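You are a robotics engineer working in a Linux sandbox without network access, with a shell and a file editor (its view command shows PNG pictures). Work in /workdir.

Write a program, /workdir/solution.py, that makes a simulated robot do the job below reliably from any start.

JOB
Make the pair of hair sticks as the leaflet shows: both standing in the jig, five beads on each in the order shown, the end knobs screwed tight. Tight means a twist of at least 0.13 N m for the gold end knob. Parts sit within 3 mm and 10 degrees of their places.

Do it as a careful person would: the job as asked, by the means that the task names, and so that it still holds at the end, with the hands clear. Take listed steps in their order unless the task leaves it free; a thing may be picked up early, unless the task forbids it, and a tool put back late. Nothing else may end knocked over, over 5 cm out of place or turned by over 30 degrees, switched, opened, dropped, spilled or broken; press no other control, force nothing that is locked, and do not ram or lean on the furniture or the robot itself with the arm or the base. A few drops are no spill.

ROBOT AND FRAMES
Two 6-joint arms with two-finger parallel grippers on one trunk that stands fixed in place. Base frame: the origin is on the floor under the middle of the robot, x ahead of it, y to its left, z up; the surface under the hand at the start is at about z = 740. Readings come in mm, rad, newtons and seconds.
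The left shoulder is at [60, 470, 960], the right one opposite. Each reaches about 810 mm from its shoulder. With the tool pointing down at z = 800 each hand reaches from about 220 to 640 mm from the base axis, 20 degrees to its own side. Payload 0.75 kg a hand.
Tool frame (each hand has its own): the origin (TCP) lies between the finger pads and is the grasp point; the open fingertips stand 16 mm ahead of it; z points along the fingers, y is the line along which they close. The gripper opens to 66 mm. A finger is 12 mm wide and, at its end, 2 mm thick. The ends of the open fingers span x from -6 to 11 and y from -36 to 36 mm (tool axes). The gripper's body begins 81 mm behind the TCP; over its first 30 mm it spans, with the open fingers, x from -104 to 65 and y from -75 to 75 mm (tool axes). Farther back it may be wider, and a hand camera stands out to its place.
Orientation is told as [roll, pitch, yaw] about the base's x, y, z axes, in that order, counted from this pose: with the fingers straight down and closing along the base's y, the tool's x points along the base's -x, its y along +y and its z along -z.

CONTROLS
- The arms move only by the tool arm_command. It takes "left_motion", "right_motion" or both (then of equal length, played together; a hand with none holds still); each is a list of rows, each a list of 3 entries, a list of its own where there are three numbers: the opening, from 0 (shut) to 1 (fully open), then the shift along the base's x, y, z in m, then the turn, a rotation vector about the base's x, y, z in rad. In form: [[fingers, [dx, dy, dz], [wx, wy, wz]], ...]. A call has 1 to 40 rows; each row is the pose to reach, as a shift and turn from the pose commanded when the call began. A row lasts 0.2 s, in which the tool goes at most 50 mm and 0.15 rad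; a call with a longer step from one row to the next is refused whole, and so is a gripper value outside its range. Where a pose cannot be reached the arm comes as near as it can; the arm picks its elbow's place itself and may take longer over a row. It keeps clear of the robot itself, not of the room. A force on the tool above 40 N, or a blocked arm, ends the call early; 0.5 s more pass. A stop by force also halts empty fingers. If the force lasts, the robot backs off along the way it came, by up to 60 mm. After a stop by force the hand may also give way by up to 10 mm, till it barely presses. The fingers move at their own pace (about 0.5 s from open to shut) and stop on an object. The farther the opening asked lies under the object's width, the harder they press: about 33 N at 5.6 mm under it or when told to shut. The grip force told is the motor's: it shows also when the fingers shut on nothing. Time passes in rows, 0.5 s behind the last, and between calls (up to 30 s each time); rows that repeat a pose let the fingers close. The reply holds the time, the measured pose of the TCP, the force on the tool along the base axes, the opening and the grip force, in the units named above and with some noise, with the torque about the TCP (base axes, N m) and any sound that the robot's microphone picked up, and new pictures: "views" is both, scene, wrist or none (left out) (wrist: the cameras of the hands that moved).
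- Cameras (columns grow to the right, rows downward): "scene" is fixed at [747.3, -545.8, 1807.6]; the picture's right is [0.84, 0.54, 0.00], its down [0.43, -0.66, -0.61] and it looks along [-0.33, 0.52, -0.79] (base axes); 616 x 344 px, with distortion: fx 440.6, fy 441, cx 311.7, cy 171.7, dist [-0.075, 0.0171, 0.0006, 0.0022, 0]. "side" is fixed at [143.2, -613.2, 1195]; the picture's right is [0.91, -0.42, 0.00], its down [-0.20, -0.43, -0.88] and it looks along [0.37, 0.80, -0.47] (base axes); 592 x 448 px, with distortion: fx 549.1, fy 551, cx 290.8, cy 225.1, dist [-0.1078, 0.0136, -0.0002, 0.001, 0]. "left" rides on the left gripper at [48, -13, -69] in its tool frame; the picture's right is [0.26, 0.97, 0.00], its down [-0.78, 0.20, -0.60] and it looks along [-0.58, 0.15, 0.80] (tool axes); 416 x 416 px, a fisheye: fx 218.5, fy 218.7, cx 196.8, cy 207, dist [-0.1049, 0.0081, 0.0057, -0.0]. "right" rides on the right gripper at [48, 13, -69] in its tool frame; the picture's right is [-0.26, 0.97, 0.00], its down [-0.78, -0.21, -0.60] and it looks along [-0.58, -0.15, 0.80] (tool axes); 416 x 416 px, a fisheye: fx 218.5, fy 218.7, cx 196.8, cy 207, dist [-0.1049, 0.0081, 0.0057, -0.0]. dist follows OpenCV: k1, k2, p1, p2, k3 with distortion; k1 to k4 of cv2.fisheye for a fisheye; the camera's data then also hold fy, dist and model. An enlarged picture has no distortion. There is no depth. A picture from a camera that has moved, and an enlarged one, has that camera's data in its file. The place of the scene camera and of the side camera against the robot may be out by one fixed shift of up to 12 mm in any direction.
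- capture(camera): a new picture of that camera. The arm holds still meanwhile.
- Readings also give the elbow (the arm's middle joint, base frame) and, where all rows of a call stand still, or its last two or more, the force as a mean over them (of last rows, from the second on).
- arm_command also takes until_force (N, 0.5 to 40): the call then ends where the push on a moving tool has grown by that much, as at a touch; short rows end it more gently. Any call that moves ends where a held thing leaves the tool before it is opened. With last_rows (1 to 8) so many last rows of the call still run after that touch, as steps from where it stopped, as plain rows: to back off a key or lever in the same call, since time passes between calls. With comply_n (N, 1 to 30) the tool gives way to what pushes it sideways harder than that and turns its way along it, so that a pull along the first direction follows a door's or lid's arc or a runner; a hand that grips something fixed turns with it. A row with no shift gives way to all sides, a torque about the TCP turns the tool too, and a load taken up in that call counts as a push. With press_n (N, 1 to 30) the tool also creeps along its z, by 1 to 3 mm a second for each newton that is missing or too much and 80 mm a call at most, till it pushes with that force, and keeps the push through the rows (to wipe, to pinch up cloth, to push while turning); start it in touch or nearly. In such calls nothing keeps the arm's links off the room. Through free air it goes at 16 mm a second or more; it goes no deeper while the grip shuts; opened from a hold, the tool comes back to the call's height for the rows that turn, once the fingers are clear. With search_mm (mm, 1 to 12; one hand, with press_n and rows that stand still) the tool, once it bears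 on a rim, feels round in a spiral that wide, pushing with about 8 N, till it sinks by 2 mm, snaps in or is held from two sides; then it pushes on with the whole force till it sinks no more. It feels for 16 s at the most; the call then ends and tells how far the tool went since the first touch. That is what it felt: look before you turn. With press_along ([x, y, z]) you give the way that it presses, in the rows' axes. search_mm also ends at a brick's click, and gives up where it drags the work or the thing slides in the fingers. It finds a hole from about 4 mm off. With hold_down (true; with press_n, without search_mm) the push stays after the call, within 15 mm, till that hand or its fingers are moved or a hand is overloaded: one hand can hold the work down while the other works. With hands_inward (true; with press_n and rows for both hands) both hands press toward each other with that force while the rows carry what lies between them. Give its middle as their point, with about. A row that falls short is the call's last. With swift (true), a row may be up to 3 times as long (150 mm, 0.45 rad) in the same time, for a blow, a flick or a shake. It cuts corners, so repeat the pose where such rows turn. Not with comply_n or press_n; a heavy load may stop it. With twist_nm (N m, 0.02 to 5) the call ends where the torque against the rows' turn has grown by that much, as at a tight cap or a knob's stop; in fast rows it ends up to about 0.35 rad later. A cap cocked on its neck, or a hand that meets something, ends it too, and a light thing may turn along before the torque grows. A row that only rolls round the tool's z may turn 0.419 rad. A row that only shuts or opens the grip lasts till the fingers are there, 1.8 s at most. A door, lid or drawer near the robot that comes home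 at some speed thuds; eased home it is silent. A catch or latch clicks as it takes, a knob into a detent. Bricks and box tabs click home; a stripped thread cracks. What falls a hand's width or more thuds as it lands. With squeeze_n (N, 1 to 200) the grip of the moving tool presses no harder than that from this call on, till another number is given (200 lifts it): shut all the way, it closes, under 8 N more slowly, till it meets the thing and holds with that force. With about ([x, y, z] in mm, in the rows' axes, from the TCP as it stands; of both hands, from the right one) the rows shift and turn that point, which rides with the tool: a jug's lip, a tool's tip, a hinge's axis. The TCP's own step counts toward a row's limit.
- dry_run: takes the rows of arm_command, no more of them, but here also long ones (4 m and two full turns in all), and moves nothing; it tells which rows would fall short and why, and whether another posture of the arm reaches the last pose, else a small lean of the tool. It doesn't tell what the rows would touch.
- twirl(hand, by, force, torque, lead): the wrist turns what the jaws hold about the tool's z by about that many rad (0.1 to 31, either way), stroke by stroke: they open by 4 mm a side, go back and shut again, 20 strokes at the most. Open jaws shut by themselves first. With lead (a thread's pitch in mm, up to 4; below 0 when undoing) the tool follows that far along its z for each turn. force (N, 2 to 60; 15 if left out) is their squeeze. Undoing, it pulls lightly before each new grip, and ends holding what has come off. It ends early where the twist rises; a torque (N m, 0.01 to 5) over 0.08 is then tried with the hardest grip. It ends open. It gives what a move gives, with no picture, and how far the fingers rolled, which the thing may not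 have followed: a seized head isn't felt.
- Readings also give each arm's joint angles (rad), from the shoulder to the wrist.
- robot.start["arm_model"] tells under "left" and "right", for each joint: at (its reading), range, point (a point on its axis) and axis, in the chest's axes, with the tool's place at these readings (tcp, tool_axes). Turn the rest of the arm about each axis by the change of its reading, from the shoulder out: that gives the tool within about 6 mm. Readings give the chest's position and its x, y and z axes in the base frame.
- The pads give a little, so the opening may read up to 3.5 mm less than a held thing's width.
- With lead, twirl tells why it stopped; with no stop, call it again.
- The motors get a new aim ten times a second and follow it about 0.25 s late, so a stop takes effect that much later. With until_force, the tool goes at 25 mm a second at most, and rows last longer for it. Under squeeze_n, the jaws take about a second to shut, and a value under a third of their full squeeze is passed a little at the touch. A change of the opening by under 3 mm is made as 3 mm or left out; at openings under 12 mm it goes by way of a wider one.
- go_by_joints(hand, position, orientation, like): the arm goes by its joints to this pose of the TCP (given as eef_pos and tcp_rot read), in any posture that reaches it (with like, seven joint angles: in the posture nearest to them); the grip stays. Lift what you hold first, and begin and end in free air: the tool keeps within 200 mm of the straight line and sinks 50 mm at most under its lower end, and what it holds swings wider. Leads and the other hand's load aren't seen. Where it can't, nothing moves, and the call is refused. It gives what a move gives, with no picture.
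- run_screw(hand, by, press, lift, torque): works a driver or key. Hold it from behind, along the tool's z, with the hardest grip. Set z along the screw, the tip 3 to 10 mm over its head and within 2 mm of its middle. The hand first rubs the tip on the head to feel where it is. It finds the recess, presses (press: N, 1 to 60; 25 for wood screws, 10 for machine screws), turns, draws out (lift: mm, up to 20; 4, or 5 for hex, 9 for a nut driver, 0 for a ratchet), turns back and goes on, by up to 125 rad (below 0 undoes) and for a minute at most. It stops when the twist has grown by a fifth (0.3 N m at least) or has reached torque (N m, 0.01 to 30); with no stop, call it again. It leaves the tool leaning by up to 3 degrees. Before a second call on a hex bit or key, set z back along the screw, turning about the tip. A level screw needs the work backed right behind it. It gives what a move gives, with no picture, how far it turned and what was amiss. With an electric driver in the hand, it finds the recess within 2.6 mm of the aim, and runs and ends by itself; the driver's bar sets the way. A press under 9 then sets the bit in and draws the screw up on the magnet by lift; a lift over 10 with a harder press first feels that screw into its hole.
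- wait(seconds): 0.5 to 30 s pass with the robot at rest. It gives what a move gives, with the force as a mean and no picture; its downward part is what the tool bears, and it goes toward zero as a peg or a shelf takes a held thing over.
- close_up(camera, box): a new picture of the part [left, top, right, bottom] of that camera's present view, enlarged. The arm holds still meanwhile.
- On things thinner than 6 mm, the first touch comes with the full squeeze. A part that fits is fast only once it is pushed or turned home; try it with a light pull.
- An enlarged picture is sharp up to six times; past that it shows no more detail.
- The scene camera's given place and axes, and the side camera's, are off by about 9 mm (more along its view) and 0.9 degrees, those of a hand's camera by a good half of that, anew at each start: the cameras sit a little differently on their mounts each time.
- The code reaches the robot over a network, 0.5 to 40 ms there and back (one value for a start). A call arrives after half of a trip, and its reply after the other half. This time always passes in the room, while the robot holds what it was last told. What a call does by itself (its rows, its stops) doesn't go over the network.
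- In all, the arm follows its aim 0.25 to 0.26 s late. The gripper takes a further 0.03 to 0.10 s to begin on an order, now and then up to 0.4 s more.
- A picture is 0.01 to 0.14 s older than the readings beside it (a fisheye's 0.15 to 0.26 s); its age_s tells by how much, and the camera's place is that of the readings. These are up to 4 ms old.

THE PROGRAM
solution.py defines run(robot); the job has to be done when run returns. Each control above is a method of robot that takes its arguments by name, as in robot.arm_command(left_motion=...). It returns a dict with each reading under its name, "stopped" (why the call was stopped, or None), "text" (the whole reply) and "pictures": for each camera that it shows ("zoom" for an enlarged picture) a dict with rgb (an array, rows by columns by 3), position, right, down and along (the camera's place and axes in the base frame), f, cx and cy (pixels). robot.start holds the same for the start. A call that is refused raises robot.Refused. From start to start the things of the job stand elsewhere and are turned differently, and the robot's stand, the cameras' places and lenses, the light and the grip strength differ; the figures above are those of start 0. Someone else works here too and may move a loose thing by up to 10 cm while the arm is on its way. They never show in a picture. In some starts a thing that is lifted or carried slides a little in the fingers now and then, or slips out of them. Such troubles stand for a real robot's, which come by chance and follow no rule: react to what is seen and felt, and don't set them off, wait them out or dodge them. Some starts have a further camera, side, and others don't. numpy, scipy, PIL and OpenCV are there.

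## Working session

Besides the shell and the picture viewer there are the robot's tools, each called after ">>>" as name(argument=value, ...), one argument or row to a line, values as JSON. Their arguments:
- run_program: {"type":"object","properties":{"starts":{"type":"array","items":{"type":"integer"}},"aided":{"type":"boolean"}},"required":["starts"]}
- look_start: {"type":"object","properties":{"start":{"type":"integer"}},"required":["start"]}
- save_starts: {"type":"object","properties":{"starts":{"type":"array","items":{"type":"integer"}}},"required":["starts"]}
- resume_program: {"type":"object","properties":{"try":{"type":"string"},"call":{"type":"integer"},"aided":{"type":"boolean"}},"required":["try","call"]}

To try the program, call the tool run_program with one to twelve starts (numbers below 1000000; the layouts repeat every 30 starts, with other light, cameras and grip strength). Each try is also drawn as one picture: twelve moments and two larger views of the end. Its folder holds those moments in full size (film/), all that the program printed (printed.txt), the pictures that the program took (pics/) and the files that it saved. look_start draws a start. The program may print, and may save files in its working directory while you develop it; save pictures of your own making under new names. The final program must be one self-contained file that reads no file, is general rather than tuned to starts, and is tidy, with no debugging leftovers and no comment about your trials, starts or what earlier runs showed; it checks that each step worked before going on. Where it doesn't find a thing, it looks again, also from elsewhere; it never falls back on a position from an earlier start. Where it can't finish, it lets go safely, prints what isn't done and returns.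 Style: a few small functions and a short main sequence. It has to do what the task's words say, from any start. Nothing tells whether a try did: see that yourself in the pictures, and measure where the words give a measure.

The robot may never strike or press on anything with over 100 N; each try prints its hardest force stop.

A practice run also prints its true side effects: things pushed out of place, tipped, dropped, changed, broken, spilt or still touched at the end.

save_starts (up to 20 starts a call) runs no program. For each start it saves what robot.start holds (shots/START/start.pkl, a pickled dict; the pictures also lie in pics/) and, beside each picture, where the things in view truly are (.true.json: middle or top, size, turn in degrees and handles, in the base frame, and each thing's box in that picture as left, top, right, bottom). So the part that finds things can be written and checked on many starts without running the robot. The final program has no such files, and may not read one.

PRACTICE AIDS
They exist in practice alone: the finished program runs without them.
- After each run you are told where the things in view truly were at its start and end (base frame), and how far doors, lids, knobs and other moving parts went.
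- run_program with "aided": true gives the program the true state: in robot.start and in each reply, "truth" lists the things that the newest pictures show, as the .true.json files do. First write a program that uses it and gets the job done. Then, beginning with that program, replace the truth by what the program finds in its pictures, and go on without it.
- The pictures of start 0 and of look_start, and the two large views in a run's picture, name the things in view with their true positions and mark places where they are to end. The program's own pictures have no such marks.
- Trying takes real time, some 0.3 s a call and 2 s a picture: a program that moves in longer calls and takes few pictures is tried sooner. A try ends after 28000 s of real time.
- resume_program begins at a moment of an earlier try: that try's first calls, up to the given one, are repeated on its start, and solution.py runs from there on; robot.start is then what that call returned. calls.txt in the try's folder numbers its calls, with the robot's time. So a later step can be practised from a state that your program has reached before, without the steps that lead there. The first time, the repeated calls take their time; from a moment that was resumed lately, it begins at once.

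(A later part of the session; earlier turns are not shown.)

```bash
cd /workdir; sed -n 1,460p dev/job.py
```

```text
# ---------------------------------------------------------------- the things

Kind = namedtuple("Kind", "name hue height width waist body hole")


def turned_part(name, hue, scale, profile, hole=(0.8, 2.3)):
    """A bead or knob, from its (height over its middle, radius) pairs and the (depth, radius) of its hole's rim.

    Its outline in a picture is smaller by the scale. What has a hole through it looks the same either way up.
    """
    profile = np.array(profile + [(-height, radius) for height, radius in profile if hole], float)
    top, radius = profile.max(axis=0)
    waist = profile[profile[:, 1] == radius, 0].mean()
    return Kind(name, hue, 2 * top, 2 * radius, waist, [lathe(scale * profile)],
                [lathe([(scale * top - hole[0], hole[1])])] if hole else [])


GOLD, WOOD = -1.27, -1.05
BARREL = [(0, 9), (4.2, 8.7), (6.4, 7.3), (7, 6.3)]
BEADS = [turned_part("gold spacer", GOLD, 0.98, [(3.9, 7.5), (4.5, 7.0)], hole=(0.3, 2.7)),
         turned_part("pink bead", 0.38, 1.01, BARREL),
         turned_part("white bead", None, 0.975, [(2.8, 10), (6.2, 8.3), (8, 6.4)]),
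         turned_part("teal bead", 3.1, 0.98, [(3.8, 9), (7, 6.2)]),
         turned_part("purple bead", 1.12, 1.0, [(4.2, 8), (5.5, 7.0)])]
KNOB = turned_part("end knob", GOLD, 0.965, [(-9, 5.8), (-7, 8), (2, 8), (6.5, 5.2), (9, 0.6)], hole=None)
LOOKALIKES = [[BEADS[0], KNOB, turned_part("orange bead", -0.95, 1.01, BARREL)], [BEADS[1], BEADS[4]]]

POINT, COLLAR_TOP, PIN_TIP = -120.6, 2.5, 73.4      # along a stick, from the middle of its collar
STICK = [slab([(-2.5, 4.2, 10.5), (-93, 4.2, 10.5), (POINT + 0.8, 2.5, 3.4), (POINT, 1.5, 2.4)]),
         lathe([(-2.5, 6.1), (-1.5, 7.1), (COLLAR_TOP, 7.1)]), lathe([(COLLAR_TOP, 1.8), (65.6, 1.8)], 16),
         lathe([(65.6, 2), (70.6, 2), (PIN_TIP - 0.3, 0.8)], 16)]
SLOT, DARK = [slab([(0, 5.7, 11.7)])], np.array([-1.0, 0, 0])
JIG_TOP, SLOT_PITCH = TABLE + 79, 80.0
SEATED = 45.1               # from a slot to the collar of a stick that stands in it
KNOB_LOOSE, KNOB_HOME = 7.5, 3.4    # from the tip of a pin to the middle of a knob, before and after screwing
SEATING, TIGHT = 0.08, 0.135        # N m: the twist that shows a knob to be seated, and that it is tightened with
RUN_DOWN, SHORT = 35.5, 0.35        # rad: nearly all the turn that a knob's thread takes, and half a short stroke
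UPRIGHT = np.eye(3)
HOVER = 45.0                # over a grip
LEANS = 0.3, 0.45, 0.15, 0.6, 0.75, -0.3


def along(pose, height):
    return pose[0] + height * pose[1][:, 2]


def rise_of(kind, axes):
    """How high the middle of a bead or knob is over the ground that it rests on."""
    return -(kind.body[0] @ axes[2]).min()


def ways_up(kind):
    return (1, -1) if kind.hole else (1,)


def lying(heading):
    """Axes with z level along the heading and x upright."""
    return np.column_stack([-Z, np.cross(level(heading), -Z), level(heading)])


def tilt_of(pose):
    return float(np.arccos(np.clip(pose[1][2, 2], -1, 1)))


class Bench:
    """The two arms and the jig between them."""

    def __init__(self, robot):
        self.left, self.right = Arm(robot, "left"), Arm(robot, "right")
        self.slots = np.zeros((0, 3))
        self.last_seen = {}         # where each kind of thing was, while it is on its way
        self.setbacks = 0           # how often the present step has been begun afresh
        self.thread_left = None     # rad that a knob on a pin has still to be turned in long strokes

    @property
    def jig(self):
        return self.slots.mean(axis=0)

    @property
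    def obstacles(self):
        """Balls (x, y, z, radius) that take in the jig and whatever may stand in it."""
        sticks = [(*slot[:2], z, 10) for slot in self.slots for z in np.arange(JIG_TOP, JIG_TOP + 125, 12)]
        block = [(slot[0] + x, slot[1] + y, z, 12) for slot in self.slots for x in (-10, 10)
                 for y in np.linspace(-10, 34, 4) * np.sign(self.jig[1] - slot[1]) for z in np.arange(JIG_TOP - 10, TABLE, -15)]
        return np.reshape(sticks + block, (-1, 4))

    def tip(self, pin):
        return self.slots[pin] + (SEATED + PIN_TIP) * Z

    def use(self, arm):
        """Clears the way for one arm by parking the other."""
        self.park(self.right if arm is self.left else self.left)
        return arm

    def park(self, arm):
        if length(arm.position - stations(arm)[0][0]) > 30:
            arm.travel(*stations(arm)[0], self.obstacles)

    def arms_for(self, place):
        """Both arms, the nearer first."""
        return sorted((self.left, self.right), key=lambda arm: length(place - arm.shoulder))


# ---------------------------------------------------------------- finding things

def look_at(bench, arm, place, aside=0.0):
    """A picture with the place well clear of the fingers, from above all that stands on the table."""
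    arm.opening = FULL_OPENING
    for lean in np.arange(0.0, 1.0, 0.1):
        rotation = attitude(arm.heading_to(place), lean)
        ray = turn(rotation[:, 0] * aside) @ rotation @ (-0.15, 0, 1)
        position = place + ray * (TABLE + 310 - place[2]) / ray[2] - rotation @ arm.mount[0]
        joints = arm.posture(position, rotation)
        if joints is not None and arm.clearance(joints, FULL_OPENING, bench.obstacles) > 15:
            bench.use(arm).travel(position, rotation, bench.obstacles)
            return arm.look()
    raise Trouble(f"the {arm.side} arm cannot look at {np.round(place)}")


def search(bench, first):
    """Arms and their pictures: of the likeliest place, and then of the rest of the table."""
    grid = [np.array([x, y, TABLE]) for x in (300, 480) for y in range(-400, 401, 160)]
    for place in [np.r_[first[:2], TABLE], *sorted(grid, key=lambda place: length(place - first))]:
        arm = bench.arms_for(place)[0]
        try:
            yield arm, look_at(bench, arm, place)
        except Trouble:
            continue


def slot_pairs(view):
    """Pairs of dark marks on wood that lie as the jig's slots do, the right one first."""
    marks = [place for place, colour, ground in spots(view, JIG_TOP, 4.0, 0.25)
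             if colour[0] < ground[0] and has_hue(ground, WOOD, 0.5)]
    return [np.array([a, b]) for a, b in itertools.permutations(marks, 2) if length(b - a - SLOT_PITCH * Y) < 9]


def sight_slot(arm, slot, reach):
    """Finds a slot in an enlarged picture; returns the view and the pixel."""
    view = arm.look_closely(slot, reach + 9)
    (place, _), share = fit_outline(view, SLOT, (slot, UPRIGHT), reach, np.array([reach, reach, 3.0]), tint=DARK, tries=4)
    note('slot', view, SLOT, (place, UPRIGHT), share)
    if share < 0.6:
        raise Trouble("a slot of the jig is not where it should be")
    return view, view.project(place)


def measure_slots(bench, arm, guesses):
    """Both slots, as one arm reckons them from two sides."""
    sights = []
    for aside in (-0.22, 0.22):
        look_at(bench, arm, guesses.mean(axis=0), aside)
        sights.append([sight_slot(arm, guess, 22.0) for guess in guesses])
    slots = np.array([triangulate(pair) for pair in zip(*sights)])
    if length(slots[1] - slots[0] - SLOT_PITCH * Y) > 8 or abs(slots[0, 2] - JIG_TOP) > 25:
        raise Trouble("these are not the slots of the jig")
    return slots


def find_jig(bench):
    """Finds the slots, and makes both arms agree on where they are."""
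    for _, view in search(bench, np.array([450.0, 120.0, TABLE])):
        for guesses in slot_pairs(view)[:3]:
            try:
                slots = measure_slots(bench, bench.left, guesses)
                rise = (JIG_TOP - slots[:, 2].mean()) * Z
                bench.left.displace(rise)
                bench.slots = slots + rise
                bench.right.displace(np.mean(bench.slots - measure_slots(bench, bench.right, bench.slots), axis=0))
                return
            except Trouble:
                bench.slots = np.zeros((0, 3))
    raise Trouble("the jig is not to be seen")


def stick_sightings(view):
    """Poses of what looks like a lying stick, a dark shaft with a bright pin, the likeliest first."""
    height, headings = TABLE + 24, np.arange(90) * np.pi / 45
    plan = plan_of(view, height)
    dark, silver = -plan[..., 0] / 0.3, (plan[..., 2] + 0.6 * plan[..., 0]) / 0.2

    def ridge(layer, heading, start, end):
        proud = np.clip(layer - np.maximum(*(shifted(layer, s * level(heading + np.pi / 2)) for s in (-9, 9))), 0, 1)
        return np.mean([shifted(proud, step * level(heading)) for step in np.linspace(start, end, 12)], axis=0)

    scores = np.array([ridge(dark, h, -112, -4) * (ridge(silver, h, 4, 70) - ridge(dark, h, 4, 70)) for h in headings])
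    return [(MAP[at] + height * Z, lying(headings[scores[:, at[0], at[1]].argmax()]))
            for at in peaks(scores.max(axis=0), 0.25)]


def sight_stick(arm, pose, height, reach=6.0):
    """Finds one place on a stick in an enlarged picture; returns the view and the pixel."""
    view, guess = arm.look_closely(along(pose, height), reach + 8), (along(pose, height), pose[1])
    at_collar = height == 0
    if at_collar:
        (place, _), _ = fit_outline(view, STICK[1:2], guess, reach, reach, tint=tint_of(GOLD), tries=3)
        guess = view.origin + unit(place - view.origin) * length(guess[0] - view.origin), guess[1]
    (place, _), share = fit_outline(view, [part - height * Z for part in STICK], guess, 2.5 if at_collar else reach,
                                    reach, within=9.0, tries=12)
    note('stick', view, STICK, (place - height * pose[1][:, 2], pose[1]), share)
    if share < (0.4 if at_collar else 0.6):
        raise Trouble("the stick is not where it should be")
    return view, view.project(place)


def measure_stick(arm, pose, reach=6.0, needed=2):
    """A stick's pose from the directions in which its point, its collar and the tip of its pin are seen."""
    sights = {POINT: sight_stick(arm, pose, POINT, reach)}
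    for height in (0.0, PIN_TIP):
        with suppress(Trouble):
            sights[height] = sight_stick(arm, pose, height, reach)

    def placed(values):
        return pose[0] + values[:3], turn(values[3:]) @ pose[1]

    def misfit(values):
        return np.hstack([np.cross(along(placed(values), height) - view.origin, view.rays(pixel))
                          for height, (view, pixel) in sights.items()] + [values[:3] / 50, values[3:] / 100])

    fit = least_squares(misfit, np.zeros(6))
    say('stick', placed(fit.x)[0], placed(fit.x)[1][:, 2], length(fit.fun[:-6]), len(sights))
    if len(sights) < needed or length(fit.fun[:-6]) > 1.0:
        raise Trouble("the sights of the stick do not agree")
    return placed(fit.x)


def find_stick(bench):
    for arm, view in search(bench, bench.jig + 220 * Y):
        for guess in stick_sightings(view)[:3]:
            try:
                return measure_stick(arm, guess, 12.0, needed=3)
            except Trouble:
                continue
    raise Trouble("no loose stick is to be seen")


def fit_part(view, kind, pose, reach, spread, tilt=0.0):
    """The pose of a bead or knob in a picture, and how well its outline and colour fit."""
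    pose, share = fit_outline(view, kind.body, pose, reach, spread, tilt, tint=tint_of(kind.hue), marks=kind.hole)
    colour = colour_at(view, pose[0], kind.width / 2)
    share -= spill(view, [pose[0] + kind.body[0] @ pose[1].T], colour)
    return pose, share * has_hue(colour, kind.hue, 0.35)


def fit_loose(view, kind, place, reach, guesses):
    """The best fit of a bead or knob that rests on the ground, from some guesses (height of the ground, axes)."""
    def fitted(middle, axes, reach):
        tilt = np.array([axes[2, 2], axes[2, 2], 1]) * length(axes[2, :2]) / 2
        pose, share = fit_part(view, kind, (middle, axes), reach, np.array([reach, reach, 4.0]), tilt)
        return pose, share - max(0.0, abs(pose[0][2] - rise_of(kind, pose[1]) - TABLE - 3) - 8) / 20

    first = best_fit(fitted(view.at_height(view.project(place), ground + rise_of(kind, axes)), axes, reach)
                     for ground, axes in guesses)
    return best_fit([first, fitted(*first[0], 3.0)]) if tilt_of(first[0]) > 0 else first


def hole_shown(view, kind, pose):
    """From 1 where the middle of a bead's top is much darker than the ring round it, to -1 where it is brighter."""
    top = along(pose, kind.height / 2)
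    ring = np.median([colour_at(view, top + point, 0.6)[0] for point in lathe([(0, 5.0)], 12)])
    return float(np.clip(2 * (ring - colour_at(view, top, 1.2)[0]), -1, 1))


def rest_pose(view, kind, place, reach):
    """How a bead or knob rests near a place, and how well that fits: upright, or else on its side or leaning."""
    pose, share = fit_loose(view, kind, place, reach, [(TABLE + rise, UPRIGHT) for rise in (1, 7)])
    if kind.hole and share > 0.3:
        share += 0.15 * hole_shown(view, kind, pose)
    for tilt, doubt in ((np.pi / 2, 0.03), (0.5, 0.1)):
        if share < 0.82 and has_hue(colour_at(view, pose[0], kind.width / 2), kind.hue, 0.4):
            guesses = [(TABLE + 3, turn(level(heading) * tilt)) for heading in np.arange(0, 6.2, np.pi / (8 if tilt > 1 else 4))]
            fallen, fit = fit_loose(view, kind, pose[0], 6.0, guesses)
            if fit - doubt > share and tilt_of(fallen) > 0.25:
                pose, share = fallen, fit - doubt
    return pose, share


def identify(arm, kind, place):
    """The pose of a bead or knob near a place, if nothing else explains a close picture better."""
    view = arm.look_closely(place, 24)
    kinds = next((group for group in LOOKALIKES if any(other is kind for other in group)), [kind])
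    fits = [rest_pose(view, other, place, 10.0) for other in kinds]
    (pose, share), best = max(zip(fits, kinds), key=lambda pair: pair[0][1])
    note(best.name, view, best.body, pose, share)
    say('seen', best.name, pose[0], round(tilt_of(pose), 2), round(heading_of(pose[1][:, 2]), 2), np.array([s for _, s in fits]))
    if best is not kind or share < 0.65:
        raise Trouble(f"the {kind.name} is not where it was thought to be")
    return pose


def loose_parts(bench, view):
    """(place, colour) of whatever is as small as a bead and lies in front of the leaflet."""
    return [(place, colour) for place, colour, ground in spots(view, TABLE + 11, 8.5)
            if place[0] < bench.jig[0] + 150 and (has_hue(ground, WOOD, 0.5) or has_hue(ground, None, 0.4))
            and ground[0] > 4.2 and (length(colour[1:]) > length(ground[1:]) + 0.1 or colour[0] > ground[0] + 0.1)]


def inspect(bench, arm, kind, pose, rotation, obstacles):
    """Hovers over a bead or knob, ready to grip; returns its pose as seen from there."""
    bench.use(arm).opening = kind.width + 14
    bench.last_seen[kind.name] = pose[0]
    arm.travel(grasp_of(kind, pose, rotation)[0] + HOVER * Z, rotation, obstacles)
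    return identify(arm, kind, pose[0])


def likely_places(arm, view, kind, parts):
    """Where enlarged pictures show something like a bead or knob of this kind, the likeliest first."""
    fits = []
    for place, colour in parts:
        if has_hue(colour, kind.hue, 0.4) and length(place - view.origin) < 430:
            close = arm.look_closely(place, 20)
            fits.append(rest_pose(close, kind, place, 6.0))
            note('far ' + kind.name, close, kind.body, *fits[-1])
    return [pose[0] for pose, share in sorted(fits, key=lambda fit: -fit[1]) if share > 0.4]


def find_part(bench, kind, near):
    """The pose of a loose bead or knob, and the obstacles round it."""
    wrong = []
    for looker, view in search(bench, near):
        parts = loose_parts(bench, view)
        for place in likely_places(looker, view, kind, parts):
            obstacles = np.vstack([bench.obstacles] + [(*other, 9 - 4 * bench.setbacks)
                                                       for other, _ in parts if length(other - place) > 14])
            try:
                if all(length(place - other) > 12 for other in wrong):
                    arm, rotation = plan_hover(bench, kind, place, obstacles)
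                    return inspect(bench, arm, kind, (place, UPRIGHT), rotation, obstacles), obstacles
            except Trouble as trouble:
                say(trouble)
                wrong.append(place)
    raise Trouble(f"no loose {kind.name} is to be seen")


# ---------------------------------------------------------------- handling

def in_tool(arm, pose):
    return (pose[0] - arm.position) @ arm.rotation, arm.rotation.T @ pose[1]


def in_base(arm, held):
    return arm.position + arm.rotation @ held[0], arm.rotation @ held[1]


def carrying(held, place, rotation):
    """The tool's pose that puts a held thing's middle at a place."""
    return place - rotation @ held[0], rotation


def shift_by(arm, shift, step=8.0):
    arm.move((arm.position + shift, arm.rotation), step=step, learn=0.0)


def check_grip(arm, width, name):
    if not width - 5 < arm.width < width + 2.5:
        raise Trouble(f"the {name} is not in the {arm.side} hand")


def pinch(arm, width, name, lift):
    """Shuts the fingers on a thing and lifts it."""
    arm.grip(0)
    arm.taken_at = *arm.pose, lift
    check_grip(arm, width, name)
    shift_by(arm, 35 * Z)


def set_down(arm, position, rotation):
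    """Lowers the hand till what it holds bears on the ground, lets go and rises."""
    arm.approach(position + 5 * Z, rotation, within=2.0)
    arm.move((position - 3.5 * Z, rotation), step=2.5, learn=0.0)
    say('put', arm.position - position, arm.force)
    arm.move((np.r_[position[:2], arm.position[2]], rotation), learn=0.0)
    let_go(arm)
    shift_by(arm, HOVER * Z)


def let_go(arm):
    arm.grip(max(arm.width, 13.0) + 15)
    arm.taken_at = None


def nudges(rotation):
    """Small level shifts to try in turn where something does not go in at once."""
    ahead = unit(np.cross(rotation[:, 1], Z))
    return [1.3 * (forward * ahead + sideways * rotation[:, 1])
            for forward, sideways in ((0, 0), (1, 0), (-1, 0), (0, 1), (0, -1), (2, 0), (-2, 0))]


def ease_in(arm, position, rotation, depth):
    """Lowers a held thing from just over an opening; where it meets the rim, tries again a little aside."""
    for nudge in nudges(rotation):
        over = position + nudge
        arm.approach(over + 4 * Z, rotation)
        arm.move((over - depth * Z, rotation), step=3.0, learn=0.0)
        say('ease', nudge, arm.position - over + depth * Z, arm.force, arm.width)
        if arm.position[2] < over[2] - depth + 4.5:
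            return over
    raise Trouble("it does not go in")


def leans_over(arm, tip, swing=0.0):
    """The leans at which the hand has some play over a pin, and can swing round it that far."""
    return [lean for lean in (0.3, 0.45, 0.6)
            if all(arm.reaches(tip + rise * Z, attitude(arm.heading_to(tip) + angle, lean), 14.0)
                   for rise, angle in ((65, 0.0), (25, swing)))]


def look_down_on(bench, pin, place):
    """A close picture of a place on a standing stick, taken with the empty hand over its pin."""
    arm, tip = bench.use(bench.left), bench.tip(pin)
    if length(arm.position - tip - 45 * Z) > 15:
        arm.opening = 32.0
        arm.travel(tip + 45 * Z, attitude(arm.heading_to(tip), leans_over(arm, tip)[0]), bench.obstacles)
    return arm.look_closely(place, 20)


# ---------------------------------------------------------------- sticks

def stick_in_hand(arm, held):
    check_grip(arm, 10.5, "stick")
    held = in_tool(arm, measure_stick(arm, in_base(arm, held)))
    say('in hand', held[0], held[1][:, 2])
    if abs(along(held, -28)[1]) > 3 or abs(held[1][1, 2]) > 0.05:
        raise Trouble("the stick does not lie straight between the fingers")
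    return held


def take_stick(bench):
    """Takes a lying stick by the edges of its shaft; returns its pose in the tool."""
    pose, arm = find_stick(bench), bench.use(bench.left)

    def grasp(rise):
        place = along(pose, -28)
        return np.r_[place[:2], max(place[2] + 2, TABLE + 19) + rise], attitude(heading_of(pose[1][:, 2]), -0.45)

    arm.opening = 30.0
    arm.travel(*grasp(60), bench.obstacles)
    arm.move(grasp(28))
    pose = measure_stick(arm, pose, 10.0)
    arm.approach(*grasp(0))
    held = in_tool(arm, pose)
    pinch(arm, 10.5, "stick", 165.0)
    return stick_in_hand(arm, held)


def gauge_slot(bench, slot):
    """A slot as the left arm reckons it in the posture in which it inserts a stick."""
    arm, sights = bench.use(bench.left), []
    arm.opening = FULL_OPENING
    for sideways in (30, -30):
        arm.travel(slot + (-45, sideways, 75), attitude(0, 1.12), bench.obstacles)
        sights.append(sight_slot(arm, slot, 7.0))
    return triangulate(sights)


def insert_stick(bench, pin):
    arm, slot = bench.left, gauge_slot(bench, bench.slots[pin])
    say('slot', slot, slot - bench.slots[pin])
```

```bash
cd /workdir; sed -n 461,920p dev/job.py
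```

```text
    held = take_stick(bench)

    def point_at(rise):
        return carrying(held, slot + (rise - POINT) * Z, held[1].T)

    shift_by(arm, 130 * Z, step=20.0)
    arm.travel(point_at(40)[0] - 70 * X, point_at(40)[1], bench.obstacles)
    for rise in (30, 10):
        arm.move(point_at(rise))
        held = stick_in_hand(arm, held)
    view, pixel = sight_slot(arm, slot, 5.0)
    slot = view.at_height(pixel, slot[2])
    say('slot', slot, 'held', held[0], held[1][:, 2])
    position, rotation = point_at(0)
    over = ease_in(arm, position, rotation, 10.0)
    arm.move((over - 68 * Z, rotation), step=4.0, learn=0.0)
    say('down', arm.position - over, arm.force)
    let_go(arm)
    shift_by(arm, 20 * Z - 45 * X)
    shift_by(arm, 60 * Z - 15 * X, step=20.0)
    if not stick_is_in(bench, pin):
        raise Trouble("the stick does not stand in its slot")


def stick_is_in(bench, pin):
    tip = bench.tip(pin)
    view = look_down_on(bench, pin, tip)
    (place, _), share = fit_outline(view, [part - PIN_TIP * Z for part in STICK], (tip, UPRIGHT), 6.0, 6.0,
                                    within=14.0, tries=12)
    note('in', view, STICK, (place - PIN_TIP * Z, UPRIGHT), share)
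    say('in slot', place - tip, round(share, 2))
    return share > 0.6 and length(place - tip) < 6.5


# ---------------------------------------------------------------- beads

def lean_of(rotation):
    return float(np.arcsin(-rotation[2, 0]))


def grasp_of(kind, pose, rotation):
    """The tool's pose that grips a bead or knob by its waist, with the fingertips just off the ground."""
    lean, across = lean_of(rotation), 4 * np.sin(lean_of(rotation))
    rise = kind.waist * pose[1][2, 2] + rise_of(kind, pose[1])
    ahead = FINGERTIP - (rise - 1.8 - 6 * abs(np.sin(lean)) + across * np.sin(lean)) / np.cos(lean)
    return along(pose, kind.waist) - rotation @ (across, 0, ahead), rotation


def best_attitude(arm, poses, opening, obstacles):
    """Of some poses of the tool, the first that leaves the most room; None if none is reached with room enough."""
    best, most = None, 2.0
    for position, rotation in poses:
        postures = [arm.posture(position + rise * Z, rotation, play=6.0) for rise in (0, HOVER)]
        if all(joints is not None for joints in postures):
            room = min(10.0, *(arm.clearance(joints, opening, obstacles) for joints in postures))
            if room > most + 1:
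                best, most = rotation, room
            if most >= 9:
                break
    return best


def attitudes(arm, place, leans):
    return [attitude(arm.heading_to(place) + swing * side, lean)
            for swing in np.arange(0, 2.8, 0.3) for lean in leans for side in (1, -1)]


def plan_grasp(arm, kind, pose, rotations, obstacles):
    return best_attitude(arm, [grasp_of(kind, pose, rotation) for rotation in rotations], kind.width + 14, obstacles)


def plan_hover(bench, kind, place, obstacles):
    for arm in bench.arms_for(place):
        rotation = plan_grasp(arm, kind, (place + 8 * Z, UPRIGHT), attitudes(arm, place, LEANS), obstacles)
        if rotation is not None:
            return arm, rotation
    raise Trouble(f"there is no room over the {kind.name}")


def part_in_hand(arm, kind, held):
    """Looks how a bead or knob sits between the fingers; a picture tells only half of how far off it is."""
    check_grip(arm, kind.width, kind.name)
    guess = in_base(arm, held)
    view = arm.look_closely(guess[0], 18)
    (place, axes), share = fit_outline(view, kind.body, guess, 4.0, 1.5, 0.05, marks=kind.hole)
    note('held', view, kind.body, (place, axes), share)
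    if share < 0.5:
        raise Trouble(f"the {kind.name} has shifted in the {arm.side} hand")
    ray = unit(place - view.origin)
    place = place + 0.5 * ray * ((guess[0] - place) @ ray)
    say('held', held[0], in_tool(arm, (place, axes))[0], axes[:, 2], round(share, 2), arm.width)
    return in_tool(arm, (place, axes))


def take_part(bench, arm, kind, pose, rotation, obstacles):
    """Grips a bead or knob and lifts it; returns its pose in the tool."""
    planned, pose = pose[1][:, 2], inspect(bench, arm, kind, pose, rotation, obstacles)
    if max(planned @ pose[1][:, 2] * way for way in ways_up(kind)) < np.cos(0.35):
        raise Trouble(f"the {kind.name} does not lie as it did")
    arm.move((grasp_of(kind, pose, rotation)[0] + 14 * Z, rotation), step=8.0)
    view = arm.look_closely(pose[0], 18)
    pose, share = fit_part(view, kind, pose, 4.0, 3.0)
    note('near', view, kind.body, pose, share)
    say('near', pose[0], round(share, 2))
    if share < 0.35:
        raise Trouble(f"the {kind.name} is no longer where it was")
    arm.approach(*grasp_of(kind, pose, rotation), within=0.9)
    held = in_tool(arm, pose)
    say('at', arm.position - grasp_of(kind, pose, rotation)[0], held[0])
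    pinch(arm, kind.width, kind.name, HOVER)
    held = held[0] * (1, 0, 1), held[1]
    part_in_hand(arm, kind, held)
    return held


def bare_places(bench):
    """Places in front of the jig where the table is bare, the handiest first."""
    handiest = np.r_[bench.jig[:2], TABLE] - (120, 20, 0)
    plan = plan_of(look_at(bench, bench.left, handiest), TABLE)
    wood = np.median(plan[np.linalg.norm(MAP[..., :2] - handiest[:2], axis=-1) < 60], axis=0)
    other = np.float32(np.linalg.norm((mean_around(plan, 4.0) - wood) * (0.4, 1, 1), axis=-1) > 0.13)
    places = MAP[::8, ::8][mean_around(other, 40.0)[::8, ::8] < 0.002] + TABLE * Z
    return sorted(places[places[:, 0] < bench.jig[0] - 80], key=lambda place: length(place - handiest))[:80]


def moves(arm, kind, pose):
    """Ways to move a bead or knob: the attitudes to take it in, and the turn that rights it as far as can be."""
    if tilt_of(pose) < 0.15:
        yield from ((attitudes(arm, pose[0], [lean]), UPRIGHT) for lean in LEANS)
        return
    tops = [pose[1][:, 2] * way for way in ways_up(kind)]
    for residue in (0.0, 0.3):
        for top, way, lean in itertools.product(tops, (-1, 1), (0.3, 0.0, 0.5, -0.3, 0.75, -0.6)):
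            swing = way * max(0.0, np.arccos(top[2]) - residue)
            if -0.62 < lean + swing < 0.76:
                rotation = attitude(heading_of(way * top), lean)
                yield [rotation], turn(-rotation[:, 1] * swing)
    yield [attitude(heading_of(way * tops[0]), lean) for lean in (0.0, 0.3, -0.3) for way in (1, -1)], UPRIGHT


def plan_move(bench, kind, pose, obstacles, places, leans):
    """An arm, its attitude for taking a bead or knob, and where and how it sets it down for the left hand."""
    for arm in bench.arms_for(pose[0]):
        for rotations, righting in moves(arm, kind, pose):
            taking = plan_grasp(arm, kind, pose, rotations, obstacles)
            for place in places if taking is not None else ():
                goal = place + kind.height / 2 * Z, UPRIGHT
                settings = attitudes(arm, place, [lean_of(righting @ taking)])
                if abs((righting @ pose[1])[2, 2]) < 0.5:
                    settings.sort(key=lambda setting: (setting @ taking.T @ pose[1][:, 2]) @ (place - arm.shoulder))
                setting = plan_grasp(arm, kind, goal, settings, obstacles)
                if setting is not None and plan_grasp(
                        bench.left, kind, goal, attitudes(bench.left, place, leans), obstacles) is not None:
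                    return arm, taking, setting, place
    raise Trouble(f"there is no room to move the {kind.name}")


def bring(bench, kind, pose, obstacles, places, leans):
    """Stands a bead or knob where the left hand can take it at one of these leans; returns its pose there."""
    arm, taking, setting, place = plan_move(bench, kind, pose, obstacles, places, leans)
    held = take_part(bench, arm, kind, pose, taking, obstacles)
    middle = place + rise_of(kind, setting @ held[1]) * Z
    arm.travel(*carrying(held, middle + HOVER * Z, setting), obstacles)
    check_grip(arm, kind.width, kind.name)
    set_down(arm, *carrying(held, middle, setting))
    return identify(arm, kind, middle)


def fetch(bench, kind, near, leans):
    """Gets a bead or knob upright into the left hand, at one of these leans; returns its pose in the tool."""
    places = bare_places(bench)
    pose, obstacles = find_part(bench, kind, bench.last_seen.get(kind.name, near))
    for _ in range(4):
        rotation = plan_grasp(bench.left, kind, pose, attitudes(bench.left, pose[0], leans), obstacles)
        if rotation is not None and tilt_of(pose) < 0.15:
            return take_part(bench, bench.left, kind, pose, rotation, obstacles)
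        pose = bring(bench, kind, pose, obstacles, places, leans)
    raise Trouble(f"the {kind.name} will not stand where the left hand can take it")


def line_up(bench, kind, held, pin):
    """Brings a held bead or knob over a pin, and measures anew where that is."""
    arm, tip, sights = bench.left, bench.tip(pin), []
    rotation = turn(Z * wrapped(arm.heading_to(tip) - heading_of(arm.rotation[:, 1]) + np.pi / 2)) @ arm.rotation
    for sideways in (22, -22, 0):
        position = carrying(held, tip + (kind.height / 2 + 22) * Z, rotation)[0] + sideways * rotation[:, 1]
        arm.move((position, rotation), step=10.0) if sights else arm.travel(position + 12 * Z, rotation, bench.obstacles)
        sights.append(sight_stick(arm, (tip - PIN_TIP * Z, UPRIGHT), PIN_TIP))
    bench.slots[pin] += triangulate(sights) - tip
    say('tip', bench.tip(pin), bench.tip(pin) - tip, [round(length(np.cross(bench.tip(pin) - v.origin, v.rays(p))), 2) for v, p in sights])
    return rotation


def on_tip(kind, held, tip, rotation):
    """The tool's pose that stands a held bead or knob upright on the tip of a pin."""
    return carrying(held, tip + kind.height / 2 * Z, aligning(rotation @ held[1][:, 2], Z) @ rotation)


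def bead_place(bench, pin, index):
    stack = sum(bead.height for bead in BEADS[:index]) + BEADS[index].height / 2
    return bench.tip(pin) + (COLLAR_TOP - PIN_TIP + stack) * Z


def thread_bead(bench, pin, index):
    arm, kind = bench.left, BEADS[index]
    held = fetch(bench, kind, bench.jig - (40, 240, 0), leans_over(arm, bench.tip(pin)))
    rotation = line_up(bench, kind, held, pin)
    position, rotation = on_tip(kind, part_in_hand(arm, kind, held), bench.tip(pin), rotation)
    over = ease_in(arm, position, rotation, 11.0)
    way = bench.tip(pin)[2] + kind.height / 2 - bead_place(bench, pin, index)[2]
    arm.move((over - min(way - 2, 45) * Z, rotation), step=5.0, learn=0.0)
    say('down', arm.position - over, arm.force, arm.width)
    let_go(arm)
    arm.move((over + 25 * Z, rotation), step=8.0, learn=0.0)
    if not bead_is_on(bench, pin, index):
        raise Trouble(f"the {kind.name} is not on its pin")


def stands_at(bench, pin, kind, place):
    """Whether a bead or knob of this kind is seen uppermost at a place on a pin."""
    view = look_down_on(bench, pin, place)
    pose, share = fit_outline(view, kind.body, (place, UPRIGHT), 4.0, np.array([1.0, 1.0, 3.0]), marks=kind.hole, tries=6)
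    colour = colour_at(view, place, kind.width / 2)
    note('on ' + kind.name, view, kind.body, pose, share)
    say('on pin', pose[0] - place, round(share, 2), colour)
    return share > 0.35 and length(pose[0] - place) < 5 and has_hue(colour, kind.hue, 0.4)


def bead_is_on(bench, pin, index):
    return stands_at(bench, pin, BEADS[index], bead_place(bench, pin, index))


# ---------------------------------------------------------------- knobs

def swung(pose, centre, angle, rise=0.0):
    """A pose of the tool, turned about the upright line through a centre and raised."""
    return centre + turn(Z * angle) @ (pose[0] - centre) + rise * Z, turn(Z * angle) @ pose[1]


def swing(arm, pose, centre, angle, learn=0.0, **options):
    """Leads the tool round the upright line through a centre, till it is that far round from the pose."""
    start = turn_between(pose[1], arm.rotation)[2]
    angles = np.linspace(start, angle, int(abs(angle - start) / 0.115) + 2)[1:]
    arm.move(*(swung(pose, centre, step) for step in angles), learn=learn, **options)


def knob_over_bead(arm, held):
    """How much higher a knob between the fingers stands over the last bead than when it is screwed home."""
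    kind, knob = BEADS[-1], in_base(arm, part_in_hand(arm, KNOB, held))[0]
    place = knob - (KNOB_HOME + PIN_TIP - COLLAR_TOP - sum(bead.height for bead in BEADS) + kind.height / 2) * Z
    view = arm.look_closely(place - 6 * Z, 22)
    pose, share = fit_outline(view, kind.body, (place - 6 * Z, UPRIGHT), 11.0, np.array([0.5, 0.5, 6.0]),
                              tint=tint_of(kind.hue), tries=3)
    note('under', view, kind.body, pose, share)
    say('gap', place - pose[0], round(share, 2))
    return place[2] - pose[0][2] if share > 0.3 else np.inf


def watch(bench, tip):
    """Stands the right hand where its camera sees the tip of a pin past the left hand's fingers."""
    arm, rotation = bench.right, attitude(bench.left.heading_to(tip) + 2.1, 0.55)
    arm.opening = FULL_OPENING
    arm.travel(tip + 215 * rotation @ unit(arm.mount[0]), rotation, bench.obstacles)


def knob_in_hand(bench, held, tip):
    """How a knob sits in the left hand, from where the cameras of both hands see it against the tip of a pin."""
    (place, axes), sights = in_base(bench.left, part_in_hand(bench.left, KNOB, held)), []
    for arm, tint in ((bench.left, None), (bench.right, tint_of(GOLD))):
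        view, pixel = sight_stick(arm, (tip - PIN_TIP * Z, UPRIGHT), PIN_TIP, 9.0)
        error = view.origin + view.rays(pixel) * length(tip - view.origin) - tip
        view = arm.look_closely(place + error, 18)
        (seen, _), share = fit_outline(view, KNOB.body, (place + error, axes), 4.0, 3.0, tint=tint, tries=3)
        note('knob', view, KNOB.body, (seen, axes), share)
        if share < 0.3:
            raise Trouble(f"the {arm.side} camera does not see the end knob over its pin")
        sights.append((view, view.project(seen)))
        view.origin = view.origin - error
    say('stereo', triangulate(sights) - place, error, round(share, 2))
    return in_tool(bench.left, (triangulate(sights), axes))


def set_on_tip(arm, position, axes):
    """Presses a knob on a pin, well centred: a pin that is jerked aside throws its beads about."""
    for _ in range(6):
        arm.approach(position + 4 * Z, axes, within=0.5)
        arm.dip(max(1.0, arm.position[2] - position[2] - 1.2))
        say('poised', arm.position - position)
        if length((arm.position - position)[:2]) < 0.7:
            break
    arm.dip(max(1.0, arm.position[2] - position[2] + 4.5))
    say('press', arm.position - position)


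def start_knob(bench, pin):
    """Sets a knob on a pin and gives it a first turn; it has caught when a light pull lifts the stick too."""
    arm = bench.left
    held = fetch(bench, KNOB, bench.jig + (70, 220, 0), leans_over(arm, bench.tip(pin), 0.8))
    bench.thread_left = RUN_DOWN
    for _ in range(4):
        rotation, tip = line_up(bench, KNOB, held, pin), bench.tip(pin)
        watch(bench, tip)
        held = knob_in_hand(bench, held, tip)
        position, axes = on_tip(KNOB, held, tip, rotation)
        set_on_tip(arm, position, axes)
        pressing = position - 4.5 * Z, axes
        swing(arm, pressing, tip, -0.8)
        arm.move(swung(pressing, tip, -0.8, 16.0), step=3.0, learn=0.0)
        if knob_over_bead(arm, held) < 7.5:
            arm.move(swung(pressing, tip, -0.8, 1.5), step=3.0, learn=0.0)
            let_go(arm)
            return shift_by(arm, 35 * Z)
        arm.move(swung(pressing, tip, 0.0, 25.0))
    raise Trouble("the end knob does not catch on the thread")


def knob_is_on(bench, pin):
    return stands_at(bench, pin, KNOB, bench.tip(pin) + (KNOB_LOOSE + KNOB_HOME) / 2 * Z)


def plan_strokes(bench, pin):
    """A grip on a knob that stands on its pin, and how far the hand can swing either way from there."""
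    arm, tip = bench.left, bench.tip(pin)
    rotation = attitude(arm.heading_to(tip), leans_over(arm, tip, 0.8)[0])
    grip = grasp_of(KNOB, (tip + (KNOB_HOME + 1.5) * Z, UPRIGHT), rotation)
    others = bench.obstacles[np.linalg.norm(bench.obstacles[:, :2] - tip[:2], axis=1) > 20]
    for reach in np.arange(1.4, 0.3, -0.1):
        poses = [swung(grip, tip, angle, 5.0) for angle in np.linspace(-reach, reach, 9)]
        postures = [arm.posture(*pose, play=3.0) for pose in poses]
        if (reach < 0.85 or arm.reaches(*poses[0], 28.0)) and all(
                joints is not None and arm.clearance(joints, 32.0, others) > 10 for joints in postures):
            return grip, reach
    raise Trouble("there is no room to turn the end knob")


def grip_knob(arm, grip, tip, angle):
    swing(arm, grip, tip, angle, learn=0.4)
    miss = arm.position - swung(grip, tip, angle)[0]
    if length(miss) > 2:
        arm.approach(*swung(grip, tip, angle))
    say('grip', miss, arm.position - swung(grip, tip, angle)[0])
    arm.grip(0)
    check_grip(arm, KNOB.width, KNOB.name)


def stroke(arm, grip, tip, reach, twist):
    """Turns a knob clockwise by twice the reach at most; tells whether the twist stopped the hand."""
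    grip_knob(arm, grip, tip, reach)
    swing(arm, grip, tip, -reach, twist_nm=twist)
    stopped, end = bool(arm.reply["stopped"]), turn_between(grip[1], arm.rotation)[2]
    say('stroke', twist, round(reach, 2), round(end, 2), arm.reply['left_ft_torque'][2], stopped, arm.width, arm.position - swung(grip, tip, end)[0])
    let_go(arm)
    return stopped


def run_down(bench, grip, tip, reach):
    """Turns a knob to its seat. The last strokes are short, as a seated knob rolls out of fingers that turn on."""
    while bench.thread_left > -12:
        size = float(np.clip(bench.thread_left / 2, SHORT, reach))
        bench.thread_left -= 2 * size
        if stroke(bench.left, grip, tip, size, SEATING) and stroke(bench.left, grip, tip, SHORT, SEATING):
            break
    bench.thread_left = 0.0


def tighten_knob(bench, pin):
    """Screws a knob home and tight, and leaves its stick upright."""
    arm, tip, rises = bench.left, bench.tip(pin), []
    grip, reach = plan_strokes(bench, pin)
    arm.opening = 30.0
    arm.travel(grip[0] + 35 * Z, grip[1], bench.obstacles)
    arm.approach(*grip)
    run_down(bench, grip, tip, reach)
    felt = [stroke(arm, grip, tip, SHORT, TIGHT) for _ in range(4)]
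    for way in (1, -1):
        grip_knob(arm, grip, tip, way * min(reach, 0.8))
        rises.append(knob_over_bead(arm, ((tip + KNOB_HOME * Z - grip[0]) @ grip[1], grip[1].T)))
        let_go(arm)
    shift_by(arm, 35 * Z)
    if min(rises) > 1.5:
        raise Trouble("the end knob is not screwed home")
    if not any(felt):
        print("The fingers slipped on the seated end knob before they felt the full twist.")


def screw_on_knob(bench, pin):
    if bench.thread_left is None or not knob_is_on(bench, pin):
        start_knob(bench, pin)
        say('knob is on', knob_is_on(bench, pin))
    tighten_knob(bench, pin)
    say('knob is on', knob_is_on(bench, pin))
    bench.thread_left = None


# ---------------------------------------------------------------- the job

def calibrate(bench):
    bench.park(bench.right)
    for arm in (bench.left, bench.right):
        say('matches', fit_offsets(arm, survey(arm)), arm.offsets * 1000)
        arm.move(stations(arm)[0])


def recover(bench):
    """Draws the hands away from the sticks, and puts back whatever they still hold."""
    for arm in (bench.left, bench.right):
        if arm.taken_at is None and arm.opening == 0:
            let_go(arm)
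        if any(length((arm.position - slot)[:2]) < 25 and arm.position[2] < JIG_TOP + 150 for slot in bench.slots):
            shift_by(arm, (JIG_TOP + 160 - arm.position[2]) * Z)
        if arm.taken_at is not None and arm.width > 4:
            position, rotation, lift = arm.taken_at
            arm.travel(position + lift * Z, rotation, bench.obstacles)
            set_down(arm, position, rotation)
        elif arm.taken_at is not None:
            let_go(arm)


def emptied_at_jig(bench):
    arm = bench.left
    return (arm.taken_at is None or arm.width < 4) and any(
        length((arm.position - slot)[:2]) < 75 and arm.position[2] < JIG_TOP + 190 for slot in bench.slots)


def attempt(bench, step, is_done, *details):
    """Does a step; where it goes wrong, looks how things stand and begins it afresh."""
    for bench.setbacks in range(7):
        try:
            maybe_done = bench.setbacks and is_done and emptied_at_jig(bench)
            recover(bench)
            if not (maybe_done and is_done(bench, *details)):
                step(bench, *details)
            bench.last_seen.clear()
            return True
        except (Trouble, bench.left.robot.Refused, ValueError, cv2.error) as trouble:
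            oops()
            print(f"Trying again: {trouble}.")
    return False


def steps():
    """The steps in the leaflet's order: (what it is, how to do it, how to see that it is done, details)."""
    pins = list(enumerate(("right", "left")))
    yield "calibrating the arms", calibrate, None
    yield "finding the jig", find_jig, None
    for pin, side in pins:
        yield f"standing the {side} stick in the jig", insert_stick, stick_is_in, pin
    for (index, kind), (pin, side) in itertools.product(enumerate(BEADS), pins):
        yield f"threading the {side} {kind.name}", thread_bead, bead_is_on, pin, index
    for pin, side in pins:
        yield f"screwing on the {side} end knob", screw_on_knob, None, pin


def clear_hands(bench):
    for arm in (bench.left, bench.right):
        bench.park(arm)
```

```bash
cd /workdir; cat dev/dbg.py dev/w.py dev/mk.sh; cat tmp/pre.py; cat dev/e33.py dev/e34.py
```

```text
import pickle, time
np.set_printoptions(precision=2, suppress=True, linewidth=200)
def truth(r,name): return [np.array(t['centre']) for t in r['truth'] if name in t['name']]
KEEP={}
KF=[]
def keep(name,obj):
    if not KF: KF.append(open('K.pks','wb'))
    KEEP.setdefault(name,[]).append(0); pickle.dump((name,obj),KF[0]); KF[0].flush()
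def vd(v): return dict(picture=v.picture,tool=v.tool,mount=(v.to_tool(v.origin),v.tool[1].T@v.axes))
def dv(d): return View(d['picture'],d['tool'],d['mount'])
def dump(): say('cpu',time.process_time())
class FakeRobot:
    def __init__(s,start): s.start=start
def draw(view,parts,pose,im=None,k=2,col=(0,255,0)):
    if im is None: im=cv2.resize(view.rgb,None,fx=k,fy=k,interpolation=cv2.INTER_CUBIC)
    pts,n=outline(view,[pose[0]+p@pose[1].T for p in parts])
    for p in view.project(pts): cv2.circle(im,tuple(int(round(a)) for a in ((p+.5)*k-.5)*16),int(10*k),col,-1,cv2.LINE_AA,4)
    return im
def sheet(ims,cols,size=None,out='/workdir/tmp/m.png'):
    size=size or 1600//cols
    ims=[cv2.resize(i,(size,size),interpolation=cv2.INTER_AREA) for i in ims]
    ims+=[ims[0]*0]*(-len(ims)%cols)
    cv2.imwrite(out,np.vstack([np.hstack(ims[i:i+cols]) for i in range(0,len(ims),cols)])[...,::-1])
def crop(im,c,h):
    return cv2.getRectSubPix(im,(int(2*h),int(2*h)),(float(c[0]),float(c[1])))
class Rec:
    """counts calls, logs them"""
    def __init__(s,robot,n=0,verbose=False):
        s.r=robot; s.n=n; s.t=0; s.start=robot.start; s.Refused=robot.Refused; s.verbose=verbose; s.log=open('log.txt','w'); s.last=robot.start
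    def __getattr__(s,name):
        f=getattr(s.r,name)
        def g(**k):
            s.n+=1; r=f(**k); s.last=r; s.t=r.get('clock',s.t)
            s.log.write(f"--- {s.n} {name} { {a:(len(b) if 'motion' in a else b) for a,b in k.items()} }\n{r.get('text','')}\n"); s.log.flush()
            return r
        return g
import copy
def checkpoint(name,robot,arms,**more):
    st=[{k:v for k,v in a.__dict__.items() if k!='robot'} for a in arms]
    pickle.dump((robot.n,st,more),open(f'ck_{name}.pkl','wb'))
def restore(robot,path):
    n,st,more=pickle.load(open(path,'rb')); robot=Rec(robot,n); arms=[]
    for d in st:
        a=Arm.__new__(Arm); a.__dict__.update(d); a.robot=robot; arms.append(a)
    return robot,arms,more
def run(robot):
    try: main(robot)
    finally: dump()
def snap(A,name,point=None,radius=25):
    v=A.look() if point is None else A.look_closely(point,radius)
    keep(name,vd(v)); return v
def fixed(robot,cam,name,box=None):
    r=robot.capture(camera=cam) if box is None else robot.close_up(camera=cam,box=box)
    keep(name,list(r['pictures'].values())[0]); return r
def note(name,view,parts,pose,share): keep('notes',(name,vd(view),parts,pose,share)); keep('fits',LASTFIT[0])
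SAY=[]
def say(*a):
    if not SAY: SAY.append(open('say.txt','w'))
    _print(*[np.round(x,2) if isinstance(x,(float,np.floating)) else x for x in a],file=SAY[0],flush=True)
import builtins
_print=builtins.print
def loud():
    global print
    def print(*a,**k):
        say('!!',*a,ROB[0].n,len(KEEP.get('notes',[]))); _print(STEP[0],*a,flush=True)
ROB=[None]; STEP=[0]; LASTFIT=[None]
_fit=fit_outline
def fit_outline(view,*a,**k):
    LASTFIT[0]=(a,k); return _fit(view,*a,**k)
def notes_sheet(K,sel,cols=6,size=None):
    ims=[]
    for i in sel:
        name,v,parts,pose,share=K['notes'][i]; v=dv(v)
        try: im=draw(v,parts,pose,k=1)
        except Exception: im=v.rgb.copy()
        cv2.putText(im,f'{i} {name} {share:.2f}',(5,30),0,1,(255,255,0),2); ims.append(im)
    sheet(ims,cols,size)
def save(name,robot,bench,**more): checkpoint(name,robot,[bench.left,bench.right],slots=bench.slots,**more)
def resume(robot,path):
    robot,(L,R),more=restore(robot,'/workdir/runs/'+path); b=Bench.__new__(Bench); b.left,b.right=L,R; b.slots=more.get('slots',np.zeros((0,3)))
    for a in (L,R):
        if not hasattr(a,'shift'): a.shift=np.zeros(3)
        if not hasattr(a,'taken_at'): a.taken_at=None
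    b.last_seen={}; b.setbacks=0; b.thread_left=None
    return robot,b,more
def work(robot,bench,first=0,last=99):
    ROB[0]=robot; loud()
    for i,(name,*step) in enumerate(steps()):
        if first<=i<last:
            STEP[0]=i; say('===',i,name,robot.t,robot.n,len(KEEP.get('notes',[])))
            if not attempt(bench,*step): print('FAILED',name); return
            save(f'{i}',robot,bench)
    attempt(bench,clear_hands,None); print('END',robot.t)

import traceback,sys
def oops():
    if not isinstance(sys.exc_info()[1],Trouble): traceback.print_exc(file=sys.stdout)
def main(robot):
    robot=Rec(robot); work(robot,Bench(robot))
#!/bin/bash
cd /workdir; cat dev/core.py dev/vision.py $(ls dev/job.py 2>/dev/null) dev/dbg.py dev/$1.py > solution.py; python3 -c "import ast;ast.parse(open('/workdir/solution.py').read())"
import os
os.chdir('/workdir')
for f in 'core vision job dbg starts'.split():
    if os.path.exists(f'dev/{f}.py'): exec(open(f'dev/{f}.py').read())
def loadK(r): return pickle.load(open(glob.glob(f'runs/{r}*/K.pkl')[0],'rb'))
def say(*a): print(*a)
def Kof(r):
    if os.path.exists(f'runs/{r}/K.pkl'): return pickle.load(open(f'runs/{r}/K.pkl','rb'))
    K={}; f=open(f'runs/{r}/K.pks','rb')
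    while True:
        try: n,o=pickle.load(f)
        except Exception: return K
        K.setdefault(n,[]).append(o)
def multi(sel,cols=6,size=None):
    N=[]
    for r,idx in sel:
        K=Kof(r); N+=[K['notes'][i] for i in idx]
    notes_sheet({'notes':N},range(len(N)),cols,size)
def main(robot):
    robot,bench,_=resume(robot,'044_start105/ck_13.pkl'); work(robot,bench,14)
def yaws(arm,tip):
    r=arm.robot.capture(camera='left')
    T=[t for t in r['truth'] if length((np.array(t['centre'])-tip)[:2])<30 and t['centre'][2]>800 and ('knob' in t['name'] or 'stick' in t['name'])]
    T.sort(key=lambda t:t['centre'][2]); return [t['yaw'] for t in T], T[-1]['centre']
def main(robot):
    robot,bench,_=resume(robot,'044_start123/ck_15.pkl'); ROB[0]=robot
    arm=bench.left; pin=1; tip=bench.tip(pin)
    grip,reach=plan_strokes(bench,pin); arm.opening=30.
    arm.travel(grip[0]+35*Z,grip[1],bench.obstacles); arm.approach(*grip); say('before',yaws(arm,tip))
    for tw in (0.1,0.11,0.12,0.13,0.135):
        stroke(arm,grip,tip,SHORT,tw); say(yaws(arm,tip))
    shift_by(arm,30*Z)
    g=grasp_of(KNOB,(tip+(KNOB_HOME+1.5)*Z,UPRIGHT),attitude(arm.heading_to(tip),0.0))
    arm.travel(g[0]+35*Z,g[1],bench.obstacles)
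    for tq in (0.1,0.13,0.16,0.2,0.3):
        arm.opening=30.; arm.approach(*g); arm.grip(0)
        r=arm.take(robot.twirl(hand='left',by=1.0,force=60,torque=tq,lead=0.7))
        say('twirl',tq,[l for l in r['text'].split('\n') if not l.startswith(('left_','right_','chest','clock'))],r['stopped'])
        arm.aim=arm.aim_for(arm.joints,np.zeros(6)); arm.aim=arm.forward(arm.joints); say(yaws(arm,tip))
```

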